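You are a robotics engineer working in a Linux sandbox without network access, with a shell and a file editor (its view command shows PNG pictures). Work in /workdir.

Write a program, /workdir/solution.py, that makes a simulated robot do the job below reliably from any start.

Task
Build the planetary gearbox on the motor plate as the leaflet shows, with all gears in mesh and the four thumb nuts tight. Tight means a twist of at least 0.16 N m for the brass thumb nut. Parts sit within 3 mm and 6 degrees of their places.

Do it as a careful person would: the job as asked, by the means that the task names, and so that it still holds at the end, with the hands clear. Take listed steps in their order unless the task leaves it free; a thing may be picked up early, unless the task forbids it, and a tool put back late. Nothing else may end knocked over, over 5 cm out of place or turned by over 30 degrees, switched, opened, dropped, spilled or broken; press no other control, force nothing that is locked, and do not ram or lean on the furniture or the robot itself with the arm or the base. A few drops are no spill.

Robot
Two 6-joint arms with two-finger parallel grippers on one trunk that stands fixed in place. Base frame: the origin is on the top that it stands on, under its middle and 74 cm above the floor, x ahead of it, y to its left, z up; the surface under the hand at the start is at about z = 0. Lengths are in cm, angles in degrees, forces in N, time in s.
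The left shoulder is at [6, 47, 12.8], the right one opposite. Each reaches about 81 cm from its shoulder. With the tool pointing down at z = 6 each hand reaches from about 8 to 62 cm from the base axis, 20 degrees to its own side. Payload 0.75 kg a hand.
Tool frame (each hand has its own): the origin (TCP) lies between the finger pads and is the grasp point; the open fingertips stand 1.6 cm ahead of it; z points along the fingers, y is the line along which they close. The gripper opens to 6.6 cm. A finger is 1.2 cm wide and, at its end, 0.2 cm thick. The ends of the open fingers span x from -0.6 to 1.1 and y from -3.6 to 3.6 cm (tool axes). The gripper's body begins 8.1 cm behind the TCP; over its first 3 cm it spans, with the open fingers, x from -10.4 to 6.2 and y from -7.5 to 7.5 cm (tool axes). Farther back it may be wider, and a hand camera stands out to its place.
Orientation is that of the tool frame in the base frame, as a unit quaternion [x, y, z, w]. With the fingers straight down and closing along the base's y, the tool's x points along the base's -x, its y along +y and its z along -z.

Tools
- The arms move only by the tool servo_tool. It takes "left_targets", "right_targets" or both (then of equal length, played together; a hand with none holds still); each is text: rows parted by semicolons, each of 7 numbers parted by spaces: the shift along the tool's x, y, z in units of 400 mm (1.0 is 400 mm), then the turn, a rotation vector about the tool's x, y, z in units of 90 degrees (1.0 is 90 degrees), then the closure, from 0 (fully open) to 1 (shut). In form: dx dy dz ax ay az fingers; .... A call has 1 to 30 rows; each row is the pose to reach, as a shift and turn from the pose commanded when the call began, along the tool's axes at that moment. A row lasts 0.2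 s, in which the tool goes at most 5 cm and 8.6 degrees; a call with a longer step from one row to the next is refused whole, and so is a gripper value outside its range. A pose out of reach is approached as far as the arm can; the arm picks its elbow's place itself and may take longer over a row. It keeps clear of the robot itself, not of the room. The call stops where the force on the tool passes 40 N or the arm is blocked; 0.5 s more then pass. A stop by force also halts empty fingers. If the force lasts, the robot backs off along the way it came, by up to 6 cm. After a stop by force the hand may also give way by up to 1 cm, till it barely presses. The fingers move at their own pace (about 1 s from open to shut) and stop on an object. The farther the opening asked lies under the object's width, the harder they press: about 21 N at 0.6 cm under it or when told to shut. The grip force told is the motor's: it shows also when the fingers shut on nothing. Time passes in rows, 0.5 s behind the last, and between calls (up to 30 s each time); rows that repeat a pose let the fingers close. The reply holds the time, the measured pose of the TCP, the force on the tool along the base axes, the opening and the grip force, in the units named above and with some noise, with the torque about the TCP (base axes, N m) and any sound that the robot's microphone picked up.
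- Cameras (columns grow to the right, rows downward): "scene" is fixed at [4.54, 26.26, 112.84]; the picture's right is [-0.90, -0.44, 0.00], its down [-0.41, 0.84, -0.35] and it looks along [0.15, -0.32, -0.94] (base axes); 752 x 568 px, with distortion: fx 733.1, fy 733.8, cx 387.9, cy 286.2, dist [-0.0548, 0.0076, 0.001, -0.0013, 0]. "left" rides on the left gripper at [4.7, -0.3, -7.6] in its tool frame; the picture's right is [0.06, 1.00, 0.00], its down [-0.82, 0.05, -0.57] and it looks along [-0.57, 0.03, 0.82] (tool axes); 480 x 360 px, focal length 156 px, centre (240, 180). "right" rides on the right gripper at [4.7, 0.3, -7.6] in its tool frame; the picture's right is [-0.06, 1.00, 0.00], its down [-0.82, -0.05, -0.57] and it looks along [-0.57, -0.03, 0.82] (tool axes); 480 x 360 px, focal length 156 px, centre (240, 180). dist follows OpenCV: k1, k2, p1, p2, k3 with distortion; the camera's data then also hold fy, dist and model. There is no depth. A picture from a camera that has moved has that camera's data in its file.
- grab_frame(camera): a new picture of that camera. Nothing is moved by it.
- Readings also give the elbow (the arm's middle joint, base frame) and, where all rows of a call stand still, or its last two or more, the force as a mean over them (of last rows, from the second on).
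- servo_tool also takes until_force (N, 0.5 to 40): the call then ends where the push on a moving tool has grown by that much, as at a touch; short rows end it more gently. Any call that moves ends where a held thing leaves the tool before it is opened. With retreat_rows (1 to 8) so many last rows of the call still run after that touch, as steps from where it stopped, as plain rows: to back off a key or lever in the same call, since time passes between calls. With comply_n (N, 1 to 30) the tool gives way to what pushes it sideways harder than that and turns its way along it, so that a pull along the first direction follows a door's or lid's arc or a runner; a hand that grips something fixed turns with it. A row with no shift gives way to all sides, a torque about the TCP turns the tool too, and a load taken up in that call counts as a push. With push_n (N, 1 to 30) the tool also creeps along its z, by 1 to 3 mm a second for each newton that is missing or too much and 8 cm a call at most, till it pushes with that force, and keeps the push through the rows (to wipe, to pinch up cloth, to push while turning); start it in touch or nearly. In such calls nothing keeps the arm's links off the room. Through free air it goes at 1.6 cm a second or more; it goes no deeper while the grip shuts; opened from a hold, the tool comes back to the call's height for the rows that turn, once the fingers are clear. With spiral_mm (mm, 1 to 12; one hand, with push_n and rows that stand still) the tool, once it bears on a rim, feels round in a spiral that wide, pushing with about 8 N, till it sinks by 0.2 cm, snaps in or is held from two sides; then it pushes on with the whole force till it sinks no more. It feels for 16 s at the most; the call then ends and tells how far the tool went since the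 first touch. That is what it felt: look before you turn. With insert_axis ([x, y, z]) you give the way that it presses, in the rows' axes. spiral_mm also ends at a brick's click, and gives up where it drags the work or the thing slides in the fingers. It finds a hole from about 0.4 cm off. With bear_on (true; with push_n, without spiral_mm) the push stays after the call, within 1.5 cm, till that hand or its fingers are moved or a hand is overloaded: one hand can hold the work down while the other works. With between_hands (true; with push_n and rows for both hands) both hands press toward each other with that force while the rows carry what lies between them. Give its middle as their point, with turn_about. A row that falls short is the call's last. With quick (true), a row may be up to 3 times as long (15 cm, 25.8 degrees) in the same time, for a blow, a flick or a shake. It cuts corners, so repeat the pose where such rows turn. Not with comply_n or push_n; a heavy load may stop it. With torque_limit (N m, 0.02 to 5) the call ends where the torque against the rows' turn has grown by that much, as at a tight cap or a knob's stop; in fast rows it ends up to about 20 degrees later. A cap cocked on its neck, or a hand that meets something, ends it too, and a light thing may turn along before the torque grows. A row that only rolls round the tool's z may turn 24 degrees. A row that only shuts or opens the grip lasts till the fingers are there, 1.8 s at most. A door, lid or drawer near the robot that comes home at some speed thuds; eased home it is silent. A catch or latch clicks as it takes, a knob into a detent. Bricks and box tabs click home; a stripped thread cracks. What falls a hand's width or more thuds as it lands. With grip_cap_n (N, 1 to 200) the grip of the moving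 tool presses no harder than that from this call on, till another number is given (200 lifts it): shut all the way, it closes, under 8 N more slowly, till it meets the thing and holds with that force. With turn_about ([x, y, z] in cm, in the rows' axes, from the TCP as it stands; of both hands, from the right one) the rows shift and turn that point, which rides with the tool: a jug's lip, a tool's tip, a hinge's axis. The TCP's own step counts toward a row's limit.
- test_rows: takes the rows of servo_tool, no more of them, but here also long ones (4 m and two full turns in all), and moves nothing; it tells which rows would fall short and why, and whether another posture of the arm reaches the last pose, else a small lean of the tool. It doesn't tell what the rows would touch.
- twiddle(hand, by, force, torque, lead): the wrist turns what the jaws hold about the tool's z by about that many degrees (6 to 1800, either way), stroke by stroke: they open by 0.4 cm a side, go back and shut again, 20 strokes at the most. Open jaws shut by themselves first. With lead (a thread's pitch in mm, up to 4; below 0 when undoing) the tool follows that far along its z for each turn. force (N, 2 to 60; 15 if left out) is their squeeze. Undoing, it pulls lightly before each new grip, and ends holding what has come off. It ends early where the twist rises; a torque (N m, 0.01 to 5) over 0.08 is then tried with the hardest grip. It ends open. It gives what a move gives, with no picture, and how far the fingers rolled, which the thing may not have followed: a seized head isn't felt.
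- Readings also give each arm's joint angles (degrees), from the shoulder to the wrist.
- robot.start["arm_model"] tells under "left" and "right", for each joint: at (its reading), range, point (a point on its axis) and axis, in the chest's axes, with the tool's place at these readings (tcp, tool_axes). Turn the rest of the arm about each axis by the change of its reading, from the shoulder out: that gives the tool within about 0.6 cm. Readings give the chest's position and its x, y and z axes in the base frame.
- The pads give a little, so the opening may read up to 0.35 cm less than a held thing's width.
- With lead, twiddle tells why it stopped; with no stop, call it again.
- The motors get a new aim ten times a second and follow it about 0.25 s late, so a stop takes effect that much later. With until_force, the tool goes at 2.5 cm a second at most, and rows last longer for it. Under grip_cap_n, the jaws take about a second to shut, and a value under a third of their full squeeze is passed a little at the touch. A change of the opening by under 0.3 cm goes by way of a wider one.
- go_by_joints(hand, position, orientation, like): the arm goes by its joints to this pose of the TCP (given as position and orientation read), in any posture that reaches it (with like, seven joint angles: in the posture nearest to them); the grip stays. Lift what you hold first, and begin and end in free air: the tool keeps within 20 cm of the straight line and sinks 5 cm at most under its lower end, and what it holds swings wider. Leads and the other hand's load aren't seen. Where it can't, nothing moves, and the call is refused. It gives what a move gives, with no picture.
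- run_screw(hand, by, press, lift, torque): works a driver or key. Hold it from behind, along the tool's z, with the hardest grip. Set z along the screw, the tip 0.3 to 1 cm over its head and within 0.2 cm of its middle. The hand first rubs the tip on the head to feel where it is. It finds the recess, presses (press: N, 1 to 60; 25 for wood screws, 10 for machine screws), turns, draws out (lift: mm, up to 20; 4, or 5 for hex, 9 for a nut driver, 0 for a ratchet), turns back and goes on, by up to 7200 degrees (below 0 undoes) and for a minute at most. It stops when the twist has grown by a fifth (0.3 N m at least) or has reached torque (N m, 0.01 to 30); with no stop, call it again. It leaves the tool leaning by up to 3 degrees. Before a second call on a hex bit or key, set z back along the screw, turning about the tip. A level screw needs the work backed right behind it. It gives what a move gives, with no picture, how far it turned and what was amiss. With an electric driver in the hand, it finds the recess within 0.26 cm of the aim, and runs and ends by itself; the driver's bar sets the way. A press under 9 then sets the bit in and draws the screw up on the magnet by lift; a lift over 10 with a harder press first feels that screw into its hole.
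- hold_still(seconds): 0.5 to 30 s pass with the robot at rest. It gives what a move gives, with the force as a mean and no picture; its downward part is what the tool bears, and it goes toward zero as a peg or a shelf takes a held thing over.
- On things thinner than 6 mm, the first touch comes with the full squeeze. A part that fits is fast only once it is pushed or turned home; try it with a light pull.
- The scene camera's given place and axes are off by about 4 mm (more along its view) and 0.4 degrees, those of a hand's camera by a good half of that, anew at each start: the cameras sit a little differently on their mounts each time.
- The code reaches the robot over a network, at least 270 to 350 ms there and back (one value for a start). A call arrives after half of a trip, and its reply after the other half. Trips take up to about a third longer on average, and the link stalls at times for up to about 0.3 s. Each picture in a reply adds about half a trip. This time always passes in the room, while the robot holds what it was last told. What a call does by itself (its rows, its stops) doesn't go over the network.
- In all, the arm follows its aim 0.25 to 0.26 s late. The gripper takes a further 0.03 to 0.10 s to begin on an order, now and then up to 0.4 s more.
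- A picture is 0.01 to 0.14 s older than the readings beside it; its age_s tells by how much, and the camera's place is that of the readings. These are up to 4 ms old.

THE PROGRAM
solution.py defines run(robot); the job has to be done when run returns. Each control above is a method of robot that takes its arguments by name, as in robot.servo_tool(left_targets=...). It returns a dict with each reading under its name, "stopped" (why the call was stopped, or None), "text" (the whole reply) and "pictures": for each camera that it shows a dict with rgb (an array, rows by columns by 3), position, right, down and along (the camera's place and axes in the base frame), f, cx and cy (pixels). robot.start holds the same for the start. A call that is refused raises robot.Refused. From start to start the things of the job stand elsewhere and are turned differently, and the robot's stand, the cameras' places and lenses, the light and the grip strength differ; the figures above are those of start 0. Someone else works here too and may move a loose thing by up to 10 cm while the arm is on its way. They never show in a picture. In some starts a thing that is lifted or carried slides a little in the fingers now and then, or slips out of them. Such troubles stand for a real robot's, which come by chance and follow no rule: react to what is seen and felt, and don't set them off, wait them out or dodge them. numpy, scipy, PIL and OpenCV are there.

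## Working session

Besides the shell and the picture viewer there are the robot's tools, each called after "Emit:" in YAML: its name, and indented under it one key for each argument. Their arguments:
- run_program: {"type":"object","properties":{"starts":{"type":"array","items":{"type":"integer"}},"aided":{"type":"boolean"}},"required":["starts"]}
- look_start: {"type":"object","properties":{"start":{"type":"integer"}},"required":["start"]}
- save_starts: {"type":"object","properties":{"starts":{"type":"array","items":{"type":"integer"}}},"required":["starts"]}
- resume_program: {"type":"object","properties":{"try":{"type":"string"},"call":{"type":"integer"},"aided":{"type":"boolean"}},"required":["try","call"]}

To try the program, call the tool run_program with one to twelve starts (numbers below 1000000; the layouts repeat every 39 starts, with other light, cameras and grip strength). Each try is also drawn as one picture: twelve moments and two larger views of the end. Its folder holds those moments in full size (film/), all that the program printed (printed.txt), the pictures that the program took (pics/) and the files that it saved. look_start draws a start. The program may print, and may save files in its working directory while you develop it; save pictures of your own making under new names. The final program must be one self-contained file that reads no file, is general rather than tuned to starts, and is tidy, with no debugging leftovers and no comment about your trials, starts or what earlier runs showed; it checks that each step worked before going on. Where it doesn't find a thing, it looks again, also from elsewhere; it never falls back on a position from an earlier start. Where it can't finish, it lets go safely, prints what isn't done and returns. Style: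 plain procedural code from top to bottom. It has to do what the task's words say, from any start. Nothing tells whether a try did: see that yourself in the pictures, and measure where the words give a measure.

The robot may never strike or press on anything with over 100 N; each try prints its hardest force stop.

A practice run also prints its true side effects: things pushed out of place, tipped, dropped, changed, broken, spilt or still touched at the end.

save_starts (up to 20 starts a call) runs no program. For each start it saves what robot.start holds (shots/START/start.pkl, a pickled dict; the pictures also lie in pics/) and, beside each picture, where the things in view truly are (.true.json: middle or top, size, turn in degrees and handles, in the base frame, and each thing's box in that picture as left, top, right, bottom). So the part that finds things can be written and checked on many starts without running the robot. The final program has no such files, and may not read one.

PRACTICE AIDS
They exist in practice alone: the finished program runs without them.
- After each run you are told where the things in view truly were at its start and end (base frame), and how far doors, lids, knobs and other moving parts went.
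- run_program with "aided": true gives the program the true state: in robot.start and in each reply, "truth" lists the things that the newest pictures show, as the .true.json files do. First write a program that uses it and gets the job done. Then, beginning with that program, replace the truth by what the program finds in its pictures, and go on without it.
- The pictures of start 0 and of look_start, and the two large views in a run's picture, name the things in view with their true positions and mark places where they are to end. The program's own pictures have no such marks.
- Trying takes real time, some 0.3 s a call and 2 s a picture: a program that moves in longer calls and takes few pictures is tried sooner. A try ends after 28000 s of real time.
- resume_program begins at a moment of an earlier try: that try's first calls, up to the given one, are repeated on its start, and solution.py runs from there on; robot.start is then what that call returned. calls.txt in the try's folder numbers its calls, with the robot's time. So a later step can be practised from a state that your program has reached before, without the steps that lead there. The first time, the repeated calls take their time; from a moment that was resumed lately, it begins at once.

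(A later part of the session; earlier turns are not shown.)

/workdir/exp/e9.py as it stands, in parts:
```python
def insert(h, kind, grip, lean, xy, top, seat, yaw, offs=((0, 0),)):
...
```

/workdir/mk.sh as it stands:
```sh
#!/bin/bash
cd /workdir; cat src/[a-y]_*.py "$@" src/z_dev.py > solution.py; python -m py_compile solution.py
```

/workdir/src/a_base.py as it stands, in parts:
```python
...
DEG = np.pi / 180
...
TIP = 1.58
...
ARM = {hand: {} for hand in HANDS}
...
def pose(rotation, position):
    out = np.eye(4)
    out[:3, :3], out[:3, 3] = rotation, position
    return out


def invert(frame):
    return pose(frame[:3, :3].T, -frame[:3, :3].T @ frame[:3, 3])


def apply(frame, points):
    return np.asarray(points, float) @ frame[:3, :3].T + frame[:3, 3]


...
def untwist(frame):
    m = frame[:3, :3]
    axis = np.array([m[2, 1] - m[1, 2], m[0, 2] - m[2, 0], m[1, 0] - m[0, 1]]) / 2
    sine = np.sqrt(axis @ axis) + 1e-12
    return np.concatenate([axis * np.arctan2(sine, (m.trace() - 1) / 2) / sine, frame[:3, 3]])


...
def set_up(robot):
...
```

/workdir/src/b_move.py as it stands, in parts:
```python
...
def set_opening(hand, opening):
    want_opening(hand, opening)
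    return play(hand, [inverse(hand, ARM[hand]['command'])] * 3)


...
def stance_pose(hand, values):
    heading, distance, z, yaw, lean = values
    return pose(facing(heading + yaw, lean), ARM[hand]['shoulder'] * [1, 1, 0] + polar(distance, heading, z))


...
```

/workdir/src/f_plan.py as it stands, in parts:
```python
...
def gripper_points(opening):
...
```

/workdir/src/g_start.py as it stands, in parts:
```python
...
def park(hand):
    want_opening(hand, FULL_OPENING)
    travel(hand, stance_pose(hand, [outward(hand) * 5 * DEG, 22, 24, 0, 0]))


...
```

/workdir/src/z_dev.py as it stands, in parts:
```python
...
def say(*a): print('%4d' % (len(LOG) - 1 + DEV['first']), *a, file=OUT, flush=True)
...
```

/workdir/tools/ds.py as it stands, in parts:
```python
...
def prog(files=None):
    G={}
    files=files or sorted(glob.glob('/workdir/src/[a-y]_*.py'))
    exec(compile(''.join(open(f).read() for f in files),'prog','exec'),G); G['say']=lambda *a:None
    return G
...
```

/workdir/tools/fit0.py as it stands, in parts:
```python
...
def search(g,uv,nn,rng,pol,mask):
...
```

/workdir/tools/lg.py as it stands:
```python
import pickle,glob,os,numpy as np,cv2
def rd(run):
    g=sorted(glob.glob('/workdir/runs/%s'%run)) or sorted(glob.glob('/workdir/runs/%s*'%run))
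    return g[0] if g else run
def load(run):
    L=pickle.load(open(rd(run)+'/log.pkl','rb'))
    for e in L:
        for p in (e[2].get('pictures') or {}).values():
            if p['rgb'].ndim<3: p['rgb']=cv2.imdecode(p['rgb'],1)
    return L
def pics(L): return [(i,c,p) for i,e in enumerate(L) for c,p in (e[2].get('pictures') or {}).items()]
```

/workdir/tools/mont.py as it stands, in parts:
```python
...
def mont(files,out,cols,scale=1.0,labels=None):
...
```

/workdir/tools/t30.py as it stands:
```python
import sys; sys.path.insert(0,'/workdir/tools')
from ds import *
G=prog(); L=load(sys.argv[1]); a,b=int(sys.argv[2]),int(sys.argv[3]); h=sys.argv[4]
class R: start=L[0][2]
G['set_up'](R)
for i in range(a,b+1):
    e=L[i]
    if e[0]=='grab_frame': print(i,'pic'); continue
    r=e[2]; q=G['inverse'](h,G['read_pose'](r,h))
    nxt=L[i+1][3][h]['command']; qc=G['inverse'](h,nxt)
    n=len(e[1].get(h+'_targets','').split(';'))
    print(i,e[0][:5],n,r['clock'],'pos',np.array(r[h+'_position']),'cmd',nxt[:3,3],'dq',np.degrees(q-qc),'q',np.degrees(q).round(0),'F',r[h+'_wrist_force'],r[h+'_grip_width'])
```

Emit:
run_program:
  starts: [57]

```text
start 57: the program ran to its end; ended at 12 s after 8 calls; force stops 0; side effects: none; picture: runs/030_start57/film.png
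truly, at the start (base frame, cm): sun gear middle [41.6, 5.8, 1.7], turned 1.0 degrees; planet bearing middle [19.5, -11.3, 0.6], turned 52.0 degrees; planet gear middle [17.9, -18.4, 1.2], turned 63.0 degrees; pin spacer middle [31.3, -20.7, 1.3], turned -137.0 degrees; planet bearing middle [6.7, -5.1, 0.6], turned -37.0 degrees; planet gear middle [16.8, 3.0, 1.2], turned 25.0 degrees; pin spacer middle [37.6, -24.1, 1.3], turned 113.0 degrees; planet bearing middle [14.8, -26.7, 0.6], turned -96.0 degrees; planet gear middle [42.6, -1.8, 1.2], turned 26.0 degrees; pin spacer middle [4.8, -9.3, 1.3], turned 120.0 degrees; planet bearing middle [30.8, -13.6, 0.6], turned -28.0 degrees; planet gear middle [41.0, -11.2, 1.2], turned -73.0 degrees; pin spacer middle [33.6, -30.5, 1.3], turned 144.0 degrees; ring gear middle [26.7, 21.8, 1.2], turned -151.0 degrees; cross brace middle [41.6, 48.3, 0.5], turned -162.0 degrees; brass thumb nut middle [12.8, 12.4, 0.9], turned 58.0 degrees
truly, at the end (base frame, cm): sun gear middle [41.6, 5.8, 1.7], turned 1.0 degrees; planet bearing middle [19.5, -11.3, 0.6], turned 52.0 degrees; planet gear middle [17.9, -18.4, 1.2], turned 63.0 degrees; pin spacer middle [31.3, -20.7, 1.3], turned -137.0 degrees; planet bearing middle [6.7, -5.1, 0.6], turned -37.0 degrees; planet gear middle [16.8, 3.0, 1.2], turned 25.0 degrees; pin spacer middle [37.6, -24.1, 1.3], turned 113.0 degrees; planet bearing middle [14.8, -26.7, 0.6], turned -96.0 degrees; planet gear middle [42.6, -1.8, 1.2], turned 26.0 degrees; pin spacer middle [4.8, -9.3, 1.3], turned 120.0 degrees; planet bearing middle [30.8, -13.6, 0.6], turned -28.0 degrees; planet gear middle [41.0, -11.2, 1.2], turned -73.0 degrees; pin spacer middle [33.6, -30.5, 1.3],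 turned 144.0 degrees; ring gear middle [26.7, 21.8, 1.2], turned -151.0 degrees; cross brace middle [41.6, 48.3, 0.5], turned -162.0 degrees; brass thumb nut middle [12.8, 12.4, 0.9], turned 58.0 degrees
```

```bash
cd /workdir; cut -c1-1800 runs/030_start57/trace.txt
```

```text
   4 13 0 {'stopped': None, 'text': "left hand would fall short: row 1, 2, 3, 4, 5, 6, 7, 8, 9, 10, 11, 12, 13, 14, 15, 16, 17, 18, 19, 20, 21, 22, 23 (row 1: the arm would meet the robot's body; short by 6.7 cm and 45.0 degrees; no clear posture reaches the last pose from here; it does with the tool turned by [1.0, 15.0, 0.0] degrees about the base axes)", 'left hand would fall short': "row 1, 2, 3, 4, 5, 6, 7, 8, 9, 10, 11, 12, 13, 14, 15, 16, 17, 18, 19, 20, 21, 22, 23 (row 1: the arm would meet the robot's body; short by 6.7 cm and 45.0 degrees; no clear posture reaches the last pose from here; it does with the tool turned by [1.0, 15.0, 0.0] degrees about the base axes)", 'pictures': {}}
   4 13 20 {'stopped': None, 'text': "left hand would fall short: row 1, 2, 3, 4, 5, 6, 7, 8, 9, 10, 11, 12, 13, 14, 15, 16, 17, 18, 19, 20, 21, 22, 23 (row 1: the arm would meet the robot's body; short by 6.2 cm and 42.0 degrees; another posture of the arm reaches the last pose)", 'left hand would fall short': "row 1, 2, 3, 4, 5, 6, 7, 8, 9, 10, 11, 12, 13, 14, 15, 16, 17, 18, 19, 20, 21, 22, 23 (row 1: the arm would meet the robot's body; short by 6.2 cm and 42.0 degrees; another posture of the arm reaches the last pose)", 'pictures': {}}
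   4 13 0 {'stopped': None, 'text': "left hand would fall short: row 1 (row 1: the arm would meet the robot's body; short by 1.9 cm and 0.0 degrees; no clear posture reaches the last pose from here; it does with the tool turned by [-12.0, 9.0, 0.0] degrees about the base axes)", 'left hand would fall short': "row 1 (row 1: the arm would meet the robot's body; short by 1.9 cm and 0.0 degrees; no clear posture reaches the last pose from here; it does with the tool turned by [-12.0, 9.0, 0.0] degrees about the base axes)", 'pictures': {}}
   4 25 0 {'stopped': None, 'text': 'every row is in reach', 'every row is in reach': '', 'pictures': {}}
```

```bash
cd /workdir; cat > exp/probe.py <<'E'

def main(robot):
    import re
    set_up(robot); hand='left'
    park('right'); park('left')
    res={}
    for head,ds in ((10,(11,13,15,17,20,24)),(-90,(13,17))):
      for d in ds:
        for lean in (-40,-30,-20,0,20,40):
            out=[]
            for y in (0,30,60,90,120,150,-150,-120,-90,-60,-30):
                rows=[]
                for v in ([head/2*DEG,24,24,y/2*DEG,0],[head*DEG,24,24,y*DEG,0],[head*DEG,(d+24)/2,20,y*DEG,lean/2*DEG],[head*DEG,d,16,y*DEG,lean*DEG],[head*DEG,d,1.8,y*DEG,lean*DEG]):
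                    s=untwist(invert(ARM[hand]['command'])@stance_pose(hand,v))
                    rows.append(' '.join('%.5f'%v for v in (*s[3:]/40,*s[:3]/(90*DEG),0)))
                try: t=robot.r.test_rows(left_targets=';'.join(rows))['text']
                except robot.Refused as e: t='refused '+str(e)
                res[head,d,lean,y]=t
                m=re.search(r'\(row (\d): (.*?); short by ([\d.]+) cm and ([\d.]+)',t)
                out.append('  ok ' if 'every' in t else '%s%s%4.1f'%(m[1] if m[1]!='5' else '','' if 'body' in m[2] else 'J',float(m[3])) if m else '?')
            say(head,d,lean,' '.join('%6s'%o for o in out))
    pickle.dump(res,open('res.pkl','wb'))
E
./mk.sh exp/probe.py
```

```text
(no output)
```

Emit:
run_program:
  starts: [57]
  aided: true

```text
start 57: the program ran to its end; ended at 215 s after 532 calls; force stops 0; side effects: none; picture: runs/031_start57/film.png
truly, at the start (base frame, cm): sun gear middle [41.6, 5.8, 1.7], turned 1.0 degrees; planet bearing middle [19.5, -11.3, 0.6], turned 52.0 degrees; planet gear middle [17.9, -18.4, 1.2], turned 63.0 degrees; pin spacer middle [31.3, -20.7, 1.3], turned -137.0 degrees; planet bearing middle [6.7, -5.1, 0.6], turned -37.0 degrees; planet gear middle [16.8, 3.0, 1.2], turned 25.0 degrees; pin spacer middle [37.6, -24.1, 1.3], turned 113.0 degrees; planet bearing middle [14.8, -26.7, 0.6], turned -96.0 degrees; planet gear middle [42.6, -1.8, 1.2], turned 26.0 degrees; pin spacer middle [4.8, -9.3, 1.3], turned 120.0 degrees; planet bearing middle [30.8, -13.6, 0.6], turned -28.0 degrees; planet gear middle [41.0, -11.2, 1.2], turned -73.0 degrees; pin spacer middle [33.6, -30.5, 1.3], turned 144.0 degrees; ring gear middle [26.7, 21.8, 1.2], turned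 -151.0 degrees; cross brace middle [41.6, 48.3, 0.5], turned -162.0 degrees; brass thumb nut middle [12.8, 12.4, 0.9], turned 58.0 degrees
truly, at the end (base frame, cm): sun gear middle [41.6, 5.8, 1.7], turned 1.0 degrees; planet bearing middle [19.5, -11.3, 0.6], turned 52.0 degrees; planet gear middle [17.9, -18.4, 1.2], turned 63.0 degrees; pin spacer middle [31.3, -20.7, 1.3], turned -137.0 degrees; planet bearing middle [6.7, -5.1, 0.6], turned -37.0 degrees; planet gear middle [16.8, 3.0, 1.2], turned 25.0 degrees; pin spacer middle [37.6, -24.1, 1.3], turned 113.0 degrees; planet bearing middle [14.8, -26.7, 0.6], turned -96.0 degrees; planet gear middle [42.6, -1.8, 1.2], turned 26.0 degrees; pin spacer middle [4.8, -9.3, 1.3], turned 120.0 degrees; planet bearing middle [30.8, -13.6, 0.6], turned -28.0 degrees; planet gear middle [41.0, -11.2, 1.2], turned -73.0 degrees; pin spacer middle [33.6, -30.5, 1.3], turned 144.0 degrees; ring gear middle [26.7, 21.8, 1.2], turned -151.0 degrees; cross brace middle [41.6, 48.3, 0.5], turned -162.0 degrees; brass thumb nut middle [12.8, 12.4, 0.9], turned 58.0 degrees
```

```bash
cd /workdir; echo "yaw:            0     30     60     90    120    150   -150   -120    -90    -60    -30"; cut -c6-200 runs/031_start57/trace.txt | awk '{printf "%4s %3s %4s", $1,$2,$3; $1=$2=$3=""; print $0}' | column -t
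```

```text
yaw:            0     30     60     90    120    150   -150   -120    -90    -60    -30bash: column: command not found
```

```bash
cd /workdir; echo "yaw:         0     30     60     90    120    150   -150   -120    -90    -60    -30"; python - <<'E'
for l in open('runs/031_start57/trace.txt'):
    w=l[5:].rstrip('\n').split(' ',3)
    print('%3s %2s %3s'%tuple(w[:3]),w[3])
E
```

```text
yaw:         0     30     60     90    120    150   -150   -120    -90    -60    -30
 10 11 -40    8.4    8.4    8.7    9.1   13.5  4 1.0  4 1.1   13.1   10.9    8.3    8.4
 10 11 -30    8.6    8.6    8.5    8.9    9.9   13.3   13.5   11.9    9.9    8.6    8.6
 10 11 -20    8.7    8.6    8.6    8.9    8.5    8.4    9.7   10.5    8.5    8.6    8.7
 10 11   0    8.7    8.6    8.6    8.6    8.5    8.5    8.6    8.6    8.5    8.6    8.7
 10 11  20    8.9    9.6   10.3    8.7    8.8    8.7    8.9    8.8    8.9    8.8    8.9
 10 11  40   11.1  4 1.1   13.3   11.0    8.9    8.9    8.9    8.8    9.0   13.3  4 0.9
 10 13 -40    7.5    8.4    8.3    8.5    9.2   13.7   13.8   10.6    8.4    8.3    7.8
 10 13 -30    7.7    8.6    8.5    8.4    8.4    8.7    9.2    8.6    8.5    8.6    8.0
 10 13 -20    ok     8.6    8.6    8.6    8.5    7.1    8.1    8.6    8.6    8.6    8.3
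 10 13   0    3.4    8.6    8.6    8.6    8.5    6.8    8.6    8.6    8.6    8.6    8.0
 10 13  20    6.2    8.9    8.7    8.7    8.8    6.8    8.6    8.8    8.8    8.8    7.5
 10 13  40    9.3   14.0   10.5    8.9    8.9    8.0    8.9    8.8    8.7    8.9   13.8
 10 15 -40    ok     ok     8.2    7.7    7.1    9.9    9.9    7.6    8.1    7.6    ok 
 10 15 -30    ok     ok     8.0    7.8    6.9    6.8    6.8    7.6    8.3    7.8    ok 
 10 15 -20    ok     ok     8.1    7.8    6.6    5.5    6.2    7.6    8.3    6.6    ok 
 10 15   0    ok     5.3    8.0    8.3    6.2    3.0    5.0    7.7    8.5    6.9    2.8
 10 15  20    3.6    6.5    8.0    8.3    5.2    ok     ok     8.2    8.6    7.2    5.0
 10 15  40    7.8    9.3    8.0    8.5    2.9    ok     ok     8.0    8.3    7.4    9.2
 10 17 -40    ok     ok     ok     5.2    6.2    7.5    7.9    6.2    2.2    ok     ok 
 10 17 -30    ok     ok     ok     4.9    5.6    5.2    5.6    5.8    3.0    ok     ok 
 10 17 -20    ok     ok     1.8    4.4    4.9    2.7    4.1    5.3    3.4    ok     ok 
 10 17   0    ok     ok     3.9    3.9    2.8    ok     ok     4.1    4.0    2.8    ok 
 10 17  20    2.1    4.0    5.2    3.3    ok     ok     ok     ok     4.6    4.8    3.0
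 10 17  40    5.0    5.6    6.2    2.0    ok     ok     ok     ok     5.3    6.1    5.2
 10 20 -40    ok     ok     ok     ok     2.4    6.3    6.2    2.4    ok     ok     ok 
 10 20 -30    ok     ok     ok     ok     1.3    3.9    3.7    1.5    ok     ok     ok 
 10 20 -20    ok     ok     ok     ok     ok     1.5    1.3    ok     ok     ok     ok 
 10 20   0    ok     ok     ok     ok     ok     ok     ok     ok     ok     ok     ok 
 10 20  20    1.2    ok     ok     ok     ok     ok     ok     ok     ok     ok     ok 
 10 20  40    4.9    2.2    2.2    ok     ok     ok     ok     ok     ok     2.3    4.4
 10 24 -40    ok     ok     ok     ok     ok     5.8    5.3    ok     ok     ok     ok 
 10 24 -30    ok     ok     ok     ok     ok     3.0    2.2    ok     ok     ok     ok 
 10 24 -20    ok     ok     ok     ok     ok     ok     ok     ok     ok     ok     ok 
 10 24   0    ok     ok     ok     ok     ok     ok     ok     ok     ok     ok     ok 
 10 24  20    ok     ok     ok     ok     ok     ok     ok     ok     ok     ok     ok 
 10 24  40    ok     ok     ok     ok     ok     ok     ok     ok     ok     ok     ok 
-90 13 -40    ok     7.9    8.7    8.7    9.1   13.6 2J 2.4 2J 4.1 2J 5.6    8.7    8.7
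-90 13 -30    ok     8.0    8.8    8.8    8.8    8.7 2J 2.4 2J 4.1 2J 5.6    8.7    8.9
-90 13 -20    ok     5.2    8.8    8.8    8.8    7.9 2J 2.4 2J 4.1 2J 5.6    8.8    8.8
-90 13   0    3.0    6.4    8.8    8.8    8.8    8.7 2J 2.4 2J 4.1 2J 5.6    8.8    8.8
-90 13  20    5.6    6.7    9.1    9.1    9.1    8.7 2J 2.4 2J 4.1 2J 5.6    9.0    9.0
-90 13  40    9.5   14.0   10.7    9.1    9.1    9.0 2J 2.4 2J 4.1 2J 5.6    9.1   13.6
-90 17 -40    ok     ok     ok     1.9    6.2    7.4 2J 2.4 2J 4.1 2J 5.6    ok     ok 
-90 17 -30    ok     ok     ok     1.0    5.6    5.0 2J 2.4 2J 4.1 2J 5.6    ok     ok 
-90 17 -20    ok     ok     ok     1.8    5.0    4.0 2J 2.4 2J 4.1 2J 5.6    ok     ok 
-90 17   0    ok     ok     2.7    2.8    3.7    ok  2J 2.4 2J 4.1 2J 5.6    3.3    ok 
-90 17  20    2.4    2.2    4.6    2.8    ok     ok  2J 2.4 2J 4.1 2J 5.6    4.9    4.0
-90 17  40    5.2    5.3    6.2    3.0    ok     ok  2J 2.4 2J 4.1 2J 5.6    6.2    5.8
```

```bash
cd /workdir; cat > tools/t40.py <<'E'
import sys,re; sys.path.insert(0,'/workdir/tools')
from ds import *
G=prog(); globals().update({k:v for k,v in G.items() if k not in('load','pics','views','truth')})
L=load('031_start57')
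class R: start=L[0][2]
set_up(R); print(ARM['left']['shoulder'])
res=pickle.load(open('/workdir/runs/031_start57/res.pkl','rb'))
D=[]
for (head,d,lean,y),t in res.items():
    m=re.search(r'\(row (\d): (.*?); short by ([\d.]+) cm and ([\d.]+)',t)
    if 'every' in t: z=1.8
    elif m[1]=='5' and 'body' in m[2]: z=1.8+float(m[3])
    else: continue
    D.append((head,d,lean,y,z))
for op in (6.6,3.7):
  pts=gripper_points(op)
  for head in (10,-90):
    S=[x for x in D if x[0]==head]
    W=np.array([apply(stance_pose('left',[h*DEG,d,0,y*DEG,l*DEG]),pts)-ARM['left']['shoulder']*[1,1,0] for h,d,l,y,z in S]); r=np.hypot(W[...,0],W[...,1]); z=np.array([x[4] for x in S])
    best=[]
    for Rr in np.arange(9,15,.2):
        for H in np.arange(6,11,.2):
          for R2,H2 in ((0,0),(7,16),(8,16),(6,16),(7,18)):
            p=np.maximum(np.maximum(np.where(r<Rr,H-W[...,2],0),np.where(r<R2,H2-W[...,2],0)).max(1),1.8)
            best.append((np.abs(p-z).mean(),Rr,H,R2,H2,((p>1.8)&(z==1.8)).sum(),((p==1.8)&(z>1.8)).sum(),len(z)))
    print(op,head,np.array(min(best)))
E
python tools/t40.py
```

```text
[ 5.99 47.   12.81]
6.6 10 [  0.57  11.4    8.8    0.     0.     9.     2.   392.  ]
6.6 -90 [ 0.56 11.2   9.    0.    0.    3.    0.   96.  ]
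3.7 10 [  0.71  12.2    8.8    0.     0.    34.     0.   392.  ]
3.7 -90 [ 0.67 11.4   9.2   0.    0.    6.    0.   96.  ]
```

```bash
cd /workdir; ls shots | tr '\n' ' '; ls shots/0 shots/0/pics; python - <<'E'
import glob,json,numpy as np
KIND={'sun gear':'sun','planet gear':'planet','pin spacer':'spacer','planet bearing':'bearing','ring gear':'ring','cross brace':'brace','brass thumb nut':'nut'}
for d in sorted(glob.glob('shots/*'),key=lambda s:int(s.split('/')[1])):
    T={}
    for f in glob.glob(d+'/**/*.true.json',recursive=True):
        j=json.load(open(f)); j=j if isinstance(j,list) else j.get('things') or j.get('truth') or list(j.values())[0]
        for t in j:
            if t['name'] in KIND: T[KIND[t['name']],tuple(t['centre'][:2])]=1
    out=[]
    for k,p in T:
        for s in (47,-47):
            r=np.hypot(p[0]-6,p[1]-s)
            if r<(23 if k in('ring','brace') else 16.5): out.append('%s d%.1f h%d'%(k,r,np.degrees(np.arctan2((p[1]-s)*np.sign(s),p[0]-6))))
    print(d[6:],len(T),*out,end=' | ')
E
```

```text
0 1 10 11 12 13 14 15 16 17 18 19 2 20 21 22 23 24 25 26 27 28 29 3 30 31 32 33 34 35 36 37 38 39 4 5 6 7 8 9 shots/0:
pics
start.pkl

shots/0/pics:
000_left.json
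000_left.png
000_left.true.json
000_right.json
000_right.png
000_right.true.json
000_scene.json
000_scene.png
000_scene.true.json
0 16 | 1 16 bearing d14.9 h-58 | 2 16 | 3 16 ring d22.6 h-36 nut d13.1 h-85 | 4 16 | 5 16 nut d14.4 h-70 | 6 16 | 7 16 | 8 16 | 9 16 nut d13.3 h-48 | 10 16 spacer d16.5 h-53 | 11 16 | 12 16 | 13 16 | 14 16 | 15 16 nut d15.2 h-49 | 16 16 planet d14.8 h-48 ring d18.4 h-85 | 17 16 | 18 16 | 19 16 | 20 16 | 21 16 | 22 16 ring d19.4 h-72 | 23 16 | 24 16 | 25 16 bearing d12.6 h-59 | 26 16 | 27 16 bearing d15.1 h-49 | 28 16 | 29 16 bearing d13.3 h-13 ring d22.7 h-61 | 30 16 | 31 16 | 32 16 ring d19.7 h-41 nut d14.1 h8 | 33 16 | 34 16 ring d19.2 h-64 nut d15.5 h34 | 35 16 | 36 16 | 37 16 | 38 16 | 39 16 | 
```

```bash
cd /workdir; cat > exp/probe.py <<'E'

def main(robot):
    import re
    set_up(robot)
    park('right'); park('left')
    def ok(hand,head,d,lean,y,op,roll=0):
        rows=[]
        for v in ([head/2*DEG,24,24,y/2*DEG,0],[head*DEG,24,24,y*DEG,0],[head*DEG,(d+24)/2,20,y*DEG,lean/2*DEG],[head*DEG,d,16,y*DEG,lean*DEG],[head*DEG,d,0.3,y*DEG,lean*DEG]):
            s=untwist(invert(ARM[hand]['command'])@stance_pose(hand,v)@pose(np.eye(3),[-0.3,0,-TIP]))
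            rows.append(' '.join('%.5f'%v for v in (*s[3:]/40,*s[:3]/(90*DEG),1-op/6.6)))
        return 'every' in robot.r.test_rows(**{hand+'_targets':';'.join(rows)})['text']
    def edge(hand,*a,**k):
        lo,hi=10,18
        for _ in range(6):
            m=(lo+hi)/2
            if ok(hand,a[0],m,*a[1:]): hi=m
            else: lo=m
        return hi
    for op in (6.6,3.6):
        if op<6: set_opening('left',op)
        say('rows op',op,[edge('left',10,l,0,o) for l,o in ((-20,6.6),(-20,3.6),(-20,1))])
    for head in (-90,-70,-45,-22,0,22,45):
        say('head',head,[edge('left',head,l,0,3.6) for l in (-10,-20,-30,-40)])
    for y in (-30,-15,15,30):
        say('yaw',y,[edge('left',-45,l,y,3.6) for l in (-10,-20,-30)])
    set_opening('right',3.6)
    for head in (70,45,0):
        say('right',head,[edge('right',head,l,0,3.6) for l in (-20,-30)])
E
./mk.sh exp/probe.py
```

```text
(no output)
```

Emit:
run_program:
  starts: [56]
  aided: true

```text
start 56: the program ran to its end; ended at 128 s after 318 calls; force stops 0; side effects: none; picture: runs/032_start56/film.png
truly, at the start (base frame, cm): sun gear middle [37.2, -9.3, 1.7], turned 176.0 degrees; planet bearing middle [12.5, -17.6, 0.6], turned -151.0 degrees; planet gear middle [28.2, -8.7, 1.2], turned -113.0 degrees; pin spacer middle [23.9, 13.4, 1.3], turned -176.0 degrees; planet bearing middle [48.8, -4.4, 0.6], turned -62.0 degrees; planet gear middle [11.5, 2.1, 1.2], turned 137.0 degrees; pin spacer middle [45.7, 9.4, 1.3], turned -3.0 degrees; planet bearing middle [46.6, -11.2, 0.6], turned -43.0 degrees; planet gear middle [12.3, -7.7, 1.2], turned 109.0 degrees; pin spacer middle [40.4, -36.7, 1.3], turned 165.0 degrees; planet bearing middle [47.3, -32.6,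 0.6], turned -151.0 degrees; planet gear middle [48.6, -18.7, 1.2], turned -11.0 degrees; pin spacer middle [42.1, -20.4, 1.3], turned 84.0 degrees; ring gear middle [29.3, 26.0, 1.2], turned -85.0 degrees; cross brace middle [45.4, 23.2, 0.5], turned -47.0 degrees; brass thumb nut middle [34.4, 41.1, 0.9], turned 166.0 degrees
truly, at the end (base frame, cm): sun gear middle [37.2, -9.3, 1.7], turned 176.0 degrees; planet bearing middle [12.5, -17.6, 0.6], turned -151.0 degrees; planet gear middle [28.2, -8.7, 1.2], turned -113.0 degrees; pin spacer middle [23.9, 13.4, 1.3], turned -176.0 degrees; planet bearing middle [48.8, -4.4, 0.6], turned -62.0 degrees; planet gear middle [11.5, 2.1, 1.2], turned 137.0 degrees; pin spacer middle [45.7, 9.4, 1.3], turned -3.0 degrees; planet bearing middle [46.6, -11.2, 0.6], turned -43.0 degrees; planet gear middle [12.3, -7.7, 1.2], turned 109.0 degrees; pin spacer middle [40.4, -36.7, 1.3], turned 165.0 degrees; planet bearing middle [47.3, -32.6, 0.6], turned -151.0 degrees; planet gear middle [48.6, -18.7, 1.2], turned -11.0 degrees; pin spacer middle [42.1, -20.4, 1.3], turned 84.0 degrees; ring gear middle [29.3, 26.0, 1.2], turned -85.0 degrees; cross brace middle [45.4, 23.2, 0.5], turned -47.0 degrees; brass thumb nut middle [34.4, 41.1, 0.9], turned 166.0 degrees
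```

```bash
cd /workdir; cat runs/032_start56/trace.txt
```

```text
   4 rows op 6.6 [12.0, 12.0, 12.0]
   5 rows op 3.6 [12.25, 12.25, 12.25]
   5 head -90 [12.5, 11.875, 11.875, 11.75]
   5 head -70 [12.5, 12.0, 11.875, 11.5]
   5 head -45 [12.875, 12.375, 12.25, 12.5]
   5 head -22 [12.75, 12.25, 12.25, 12.125]
   5 head 0 [12.5, 11.875, 11.75, 11.625]
   5 head 22 [12.875, 12.375, 12.375, 12.375]
   5 head 45 [12.75, 12.375, 12.375, 12.125]
   5 yaw -30 [14.125, 13.375, 13.375]
   5 yaw -15 [13.5, 12.75, 12.625]
   5 yaw 15 [13.5, 12.75, 12.75]
   5 yaw 30 [14.625, 13.375, 13.25]
   6 right 70 [11.5, 11.5]
   6 right 45 [12.25, 12.25]
   6 right 0 [11.875, 11.75]
```

```bash
cd /workdir; cat > tools/t41.py <<'E'
import sys; sys.path.insert(0,'/workdir/tools')
from ds import *
L=load(sys.argv[1]); last=None
for i,e in enumerate(L):
    for t in e[2].get('truth') or []:
        if t['name']==sys.argv[2] and np.hypot(t['centre'][0]-float(sys.argv[3]),t['centre'][1]-float(sys.argv[4]))<12:
            k=(t['centre'],t['tilt'])
            if k!=last: print(i,k); last=k
ims=[(L[i][2]['pictures'][c]['rgb'][...,::-1]) for i in map(int,sys.argv[5:]) for c in L[i][2]['pictures']]
if ims: mont(ims,'/workdir/view/a.png',2,1.3,sys.argv[5:])
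E
rm -f view/a.png; python tools/t41.py 028_start56 'brass thumb nut' 18 46 562 564 566 569
```

```text
21 ([20.7, 48.7, 0.9], 0)
601 ([15.8, 43.8, 0.9], 0)
```

View /workdir/view/a.png

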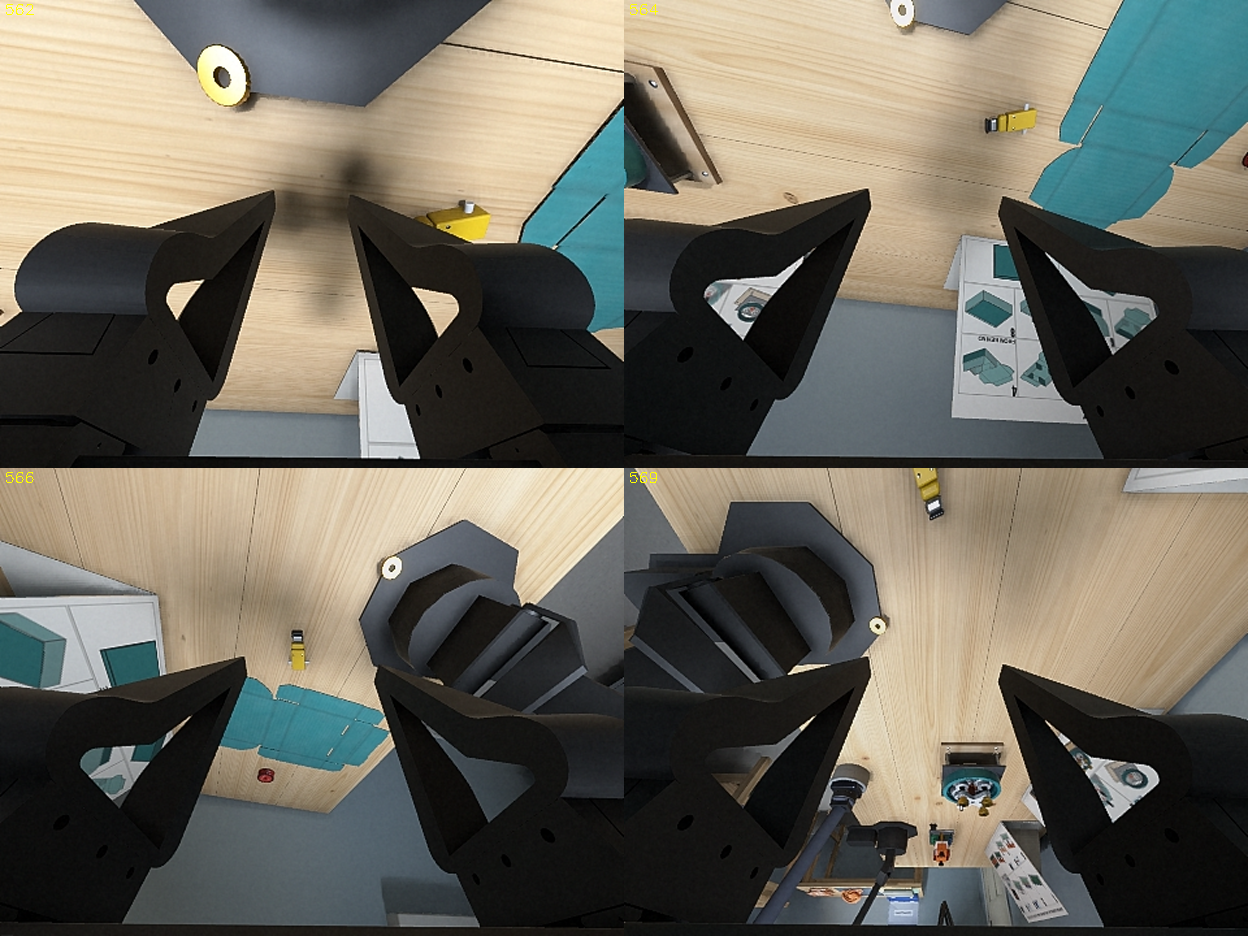

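```bash
cd /workdir; awk '$1>=488 && $1<=545' runs/028_start48/trace.txt | grep -E "MOVE|plate|held" | cut -c1-100 | head -12;  python tools/t30.py 028_start48 500 513 right | cut -c1-170 | grep -v pic; python tools/t30.py 028_start48 535 541 right | cut -c1-170 | grep -v pic
```

```text
 499    held [ 0.24  1.21 -0.   -0.04 -0.02 -0.03] 0.79 2.38 
 501    plate [-0.15  0.01  0.12  0.02 -0.01  0.01] 3 0.86 95
 501    held [ 0.3   0.13  0.   -0.01  0.   -0.02] 0.68 2.38 
 503    plate [ 0.02 -0.18 -0.07  0.12  0.06  0.06] 3 0.83 93
 503    held [ 0.06  0.6  -0.    0.    0.   -0.  ] 0.82 2.38 
 506    plate [-0.15  0.02  0.12  0.01  0.02  0.04] 3 0.86 90
 506    held [-0.05  0.27  0.   -0.01  0.   -0.01] 0.8 2.38 
 509    plate [-0.11 -0.05  0.07  0.03  0.01  0.01] 3 0.86 92
 509    held [ 0.84  1.38 -0.   -0.03  0.01  0.  ] 0.76 2.38 
 512    plate [-0.13 -0.02  0.04  0.04  0.02  0.02] 3 0.83 96
 512    held [-0.12  2.24 -0.   -0.08 -0.    0.05] 0.72 2.38 
 515    plate [-0.19  0.07  0.11 -0.   -0.    0.  ] 3 0.86 99
500 servo 11 976.8 pos [30.52 -2.73 15.59] cmd [30.66 -2.8  17.55] dq [-0.    2.05  0.28  0.46  0.11  0.1 ] q [61. 31. 60.  1. 89. -0.] F [4.5, 6.9, 0.7] 2.38
502 servo 3 978.9 pos [30.47 -2.75 14.16] cmd [30.85 -2.8  14.61] dq [0.23 0.46 0.09 0.43 0.34 0.33] q [61. 31. 62.  1. 87. -1.] F [0.3, 0.3, 1.6] 2.38
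504 servo 12 982.8 pos [30.52 -2.68 13.88] cmd [30.88 -2.74 13.82] dq [ 0.38 -0.11  0.07  0.02  0.28  0.39] q [61. 31. 62.  1. 87. -0.] F [0.9, 0.1, 12.1] 2.38
505 servo 2 984.1 pos [30.49 -2.87 14.4 ] cmd [30.92 -3.03 16.16] dq [0.4  1.92 0.13 0.29 0.3  0.16] q [61. 30. 63.  1. 86. -1.] F [3.0, 5.0, 0.8] 2.38
507 servo 12 987.9 pos [30.53 -2.68 13.86] cmd [30.83 -2.73 13.82] dq [ 0.24 -0.21  0.29  0.21 -0.02  0.37] q [61. 30. 63.  1. 85. -0.] F [-1.2, -3.4, 7.8] 2.38
508 servo 2 989.2 pos [30.52 -2.77 14.47] cmd [30.95 -2.85 16.64] dq [ 0.34  1.91  0.91  0.34 -0.3   0.38] q [61. 30. 63.  1. 85. -0.] F [1.9, 3.4, -1.5] 2.38
510 servo 12 993.1 pos [30.56 -2.45 13.84] cmd [30.87 -2.69 13.8 ] dq [ 0.44 -0.14  0.18 -0.01 -0.37  0.29] q [61. 30. 63.  1. 85. -0.] F [-2.7, -2.6, 6.6] 2.38
511 servo 2 994.3 pos [30.4  -2.76 14.3 ] cmd [30.72 -2.9  16.12] dq [0.26 2.02 0.04 0.35 0.3  0.3 ] q [61. 29. 65. -0. 83. -0.] F [3.5, 5.8, 0.5] 2.38
513 servo 12 998.2 pos [30.58 -2.47 13.8 ] cmd [30.84 -2.68 13.75] dq [ 0.4  -0.02 -0.05 -0.07 -0.1   0.37] q [61. 29. 65. -0. 83.  0.] F [-1.2, -1.5, 6.4] 2.38
536 servo 3 1035.2 pos [30.41 -2.7  14.06] cmd [30.81 -2.98 16.  ] dq [ 0.54  2.42 -0.39  0.    0.53  0.56] q [60. 32. 61.  2. 88. -1.] F [3.0, 6.1, 0.0] 2.37
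538 servo 12 1039.1 pos [30.47 -2.67 13.66] cmd [30.84 -2.77 13.61] dq [ 0.43 -0.15  0.17 -0.02  0.08  0.47] q [60. 32. 61.  2. 88. -0.] F [-2.2, -4.3, 6.9] 2.37
539 servo 2 1040.4 pos [30.66 -2.74 14.03] cmd [30.87 -3.02 15.96] dq [ 0.27  2.33 -0.23  0.24  0.1   0.3 ] q [60. 31. 61.  1. 88. -1.] F [4.2, 5.6, 0.4] 2.37
541 servo 12 1044.3 pos [30.79 -2.92 13.57] cmd [30.82 -2.74 13.59] dq [-0.05 -0.14  0.29 -0.06  0.2   0.21] q [60. 32. 61.  1. 88. -1.] F [-0.1, -1.2, 11.4] 2.37
```

```bash
cd /workdir; cat > tools/t42.py <<'E'
import pickle,numpy as np
np.set_printoptions(precision=2,suppress=True,linewidth=200)
R=[r for r in pickle.load(open('/workdir/mv.pkl','rb')) if r['sure']]
for j in (0,2,4):
  print('joint',j)
  for run in sorted({r['run'] for r in R}):
    out=''
    for h in('left','right'):
        P={1:[],-1:[]}
        for r in R:
            if r['run']!=run or r['h']!=h or len(r['Q'])<3: continue
            Q=r['Q'][:,j]; d=np.diff(Q); nz=d[abs(d)>1e-3]
            if len(nz)<2 or len(d)>12 and j: continue
            s=np.sign(nz[-1]); k=len(nz)
            while k>0 and np.sign(nz[k-1])==s: k-=1
            if abs(nz[k:].sum())>1.5 and abs(r['q'][j]-r['q0'][j])>.7: P[s].append(r['q'][j]-Q[-1])
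        f=lambda a:'%5.2f±%.2f(%2d)'%(np.median(a),1.5*np.median(abs(a-np.median(a))),len(a)) if len(a)>3 else ' '*14
        out+=' | + '+f(np.array(P[1]))+' - '+f(np.array(P[-1]))
    print(run,out)
E
python tools/t42.py
```

```text
joint 0
40  | + -0.16±0.72( 5) -                | +                -  0.18±0.30( 5)
42  | + -0.24±0.26( 8) -  0.04±0.18( 6) | +  0.11±0.15( 5) -  0.20±0.19( 9)
44  | +  0.05±0.22( 5) -                | +                -               
46  | + -0.02±0.06( 8) -                | +                -  0.39±0.02( 4)
48  | + -0.25±0.18(11) -                | +  0.24±0.21( 4) -  0.40±0.41( 7)
51  | + -0.35±0.34( 5) -                | +                -  0.11±0.09( 8)
52  | + -0.07±0.12( 5) -                | +  0.08±0.05( 4) -  0.07±0.33( 5)
53  | +  0.02±0.15(14) -  0.26±0.17(12) | + -0.07±0.17(17) -  0.01±0.19(22)
55  | + -0.27±0.21( 8) -                | +  0.09±0.15( 4) -  0.42±0.12( 6)
56  | +  0.04±0.23(19) -  0.11±0.26(14) | + -0.22±0.44(15) -  0.34±0.30(21)
57  | + -0.14±0.24(15) - -0.09±0.15( 4) | +                -  0.31±0.11( 7)
58  | + -0.11±0.29( 7) -                | +                -  0.10±0.19( 5)
joint 2
40  | + -0.01±0.28(26) -  0.76±0.29(16) | +  0.12±0.31(39) -  0.94±0.31(27)
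42  | +  0.05±0.32(38) -  0.75±0.26(20) | +  0.19±0.42(36) -  1.01±0.37(23)
44  | + -0.02±0.46(30) -  1.02±0.23(17) | +  0.01±0.37(45) -  0.85±0.41(27)
46  | +  0.09±0.27(68) -  1.13±0.28(40) | +  0.10±0.04(13) -  0.75±0.17( 8)
48  | + -0.01±0.35(31) -  0.96±0.31(20) | +  0.10±0.35(46) -  0.78±0.31(29)
51  | +  0.00±0.25(13) -  0.86±0.35(10) | +  0.13±0.23(64) -  0.87±0.19(37)
52  | +  0.09±0.40(19) -  0.68±0.34(15) | +  0.20±0.50(42) -  0.87±0.65(32)
53  | +  0.03±0.31(15) -  0.79±0.15(13) | + -0.08±0.20(45) -  0.85±0.17(42)
55  | +  0.05±0.23(28) -  0.83±0.29(16) | + -0.01±0.28(53) -  0.94±0.25(39)
56  | +  0.09±0.42(43) -  0.97±0.48(33) | +  0.10±0.37(28) -  1.10±0.48(24)
57  | + -0.12±0.41(65) -  0.89±0.23(25) | + -0.05±0.19(25) -  0.74±0.17(16)
58  | +  0.03±0.29(52) -  0.82±0.23(30) | + -0.02±0.27(22) -  0.99±0.22(15)
joint 4
40  | + -0.13±0.21(16) -  0.25±0.27(25) | + -0.19±0.17(27) -  0.12±0.25(39)
42  | + -0.05±0.24(21) -  0.23±0.23(38) | + -0.20±0.30(25) -  0.11±0.43(36)
44  | + -0.17±0.15(17) -  0.25±0.39(31) | + -0.15±0.26(27) -  0.23±0.29(45)
46  | + -0.28±0.21(40) -  0.08±0.29(71) | + -0.20±0.17( 8) -  0.27±0.11(13)
48  | + -0.22±0.29(21) -  0.25±0.34(32) | + -0.09±0.18(29) -  0.26±0.29(45)
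51  | + -0.25±0.39(10) -  0.20±0.23(13) | + -0.30±0.17(37) -  0.10±0.21(65)
52  | + -0.18±0.27(15) -  0.18±0.29(20) | + -0.25±0.45(31) -  0.12±0.38(42)
53  | + -0.09±0.17(15) -  0.21±0.26(11) | + -0.17±0.19(45) -  0.34±0.32(41)
55  | + -0.14±0.17(18) -  0.08±0.17(26) | + -0.21±0.26(40) -  0.19±0.33(52)
56  | + -0.15±0.26(34) -  0.19±0.29(41) | + -0.30±0.37(29) -  0.11±0.16(23)
57  | + -0.12±0.19(25) -  0.41±0.47(67) | + -0.05±0.14(19) -  0.34±0.27(24)
58  | + -0.17±0.23(30) -  0.25±0.32(52) | + -0.21±0.26(16) -  0.28±0.38(22)
```

```bash
cd /workdir; cat > tools/t43.py <<'E'
import sys; sys.path.insert(0,'/workdir/tools')
from ds import *
G=prog(); R=pickle.load(open('/workdir/mv.pkl','rb'))
def resid(r):
    Q=r['Q']; d=Q[-2]-Q[-3] if len(Q)>3 else Q[-2]-r['q0']
    way=np.clip((r['q']-r['q0'])/.3,-1,1) if len(Q)<9 else np.clip(d/.05,-1,1)
    return r['q']-Q[-1]-np.degrees(G['friction_lag'](np.radians(r['q']),way))
by={(r['run'],r['j']):r for r in R}
A=[];B=[];C=[]
for r in R:
    p=by.get((r['run'],r['j']-2))
    if p and p['h']==r['h'] and r['pic'] and p['pic'] and r['sure'] and len(r['Q'])<9 and r['pos'][2]>9.5 and r['w']<3.6:
        A.append(np.r_[resid(p),resid(r),len(p['Q'])])
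    n=by.get((r['run'],r['j']+2))
    if n and r['pic'] and len(r['Q'])<9 and len(n['Q'])==13 and r['sure'] and n['h']==r['h'] and r['pos'][2]>12:
        B.append(np.r_[resid(r),n['q']-n['Q'][-1]-np.degrees(G['friction_lag'](np.radians(n['q']),np.array([0,1,0,0,0,0]))),r['q']-r['Q'][-1],n['q']-r['q'],r['w']])
A=np.array(A);B=np.array(B); print(len(A),len(B))
for j in range(6): print(j,'over->above sd %.2f %.2f corr %.2f'%(A[:,j].std(),A[:,6+j].std(),np.corrcoef(A[:,j],A[:,6+j])[0,1]),'| above->worked sd %.2f %.2f mean %.2f corr %.2f slope %.2f; raw dq corr %.2f slope %.2f'%(B[:,j].std(),B[:,6+j].std(),B[:,6+j].mean(),np.corrcoef(B[:,j],B[:,6+j])[0,1],np.polyfit(B[:,j],B[:,6+j],1)[0],np.corrcoef(B[:,12+j],B[:,6+j])[0,1],np.polyfit(B[:,12+j],B[:,6+j],1)[0]),'moved sd %.2f'%B[:,18+j].std())
E
python tools/t43.py
```

```text
157 190
0 over->above sd 0.17 0.14 corr 0.35 | above->worked sd 0.15 0.10 mean 0.02 corr 0.45 slope 0.32; raw dq corr 0.35 slope 0.20 moved sd 6.40
1 over->above sd 0.60 0.42 corr 0.34 | above->worked sd 0.49 0.35 mean -0.09 corr 0.12 slope 0.09; raw dq corr 0.04 slope 0.02 moved sd 7.17
2 over->above sd 0.98 0.52 corr 0.57 | above->worked sd 0.52 0.34 mean 0.07 corr 0.21 slope 0.14; raw dq corr 0.13 slope 0.08 moved sd 12.75
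3 over->above sd 0.16 0.16 corr 0.06 | above->worked sd 0.16 0.09 mean -0.01 corr 0.13 slope 0.07; raw dq corr 0.11 slope 0.05 moved sd 1.36
4 over->above sd 0.57 0.37 corr 0.53 | above->worked sd 0.36 0.34 mean -0.09 corr 0.10 slope 0.10; raw dq corr 0.11 slope 0.10 moved sd 6.93
5 over->above sd 0.23 0.20 corr 0.23 | above->worked sd 0.22 0.16 mean 0.02 corr 0.18 slope 0.13; raw dq corr 0.24 slope 0.16 moved sd 10.97
```

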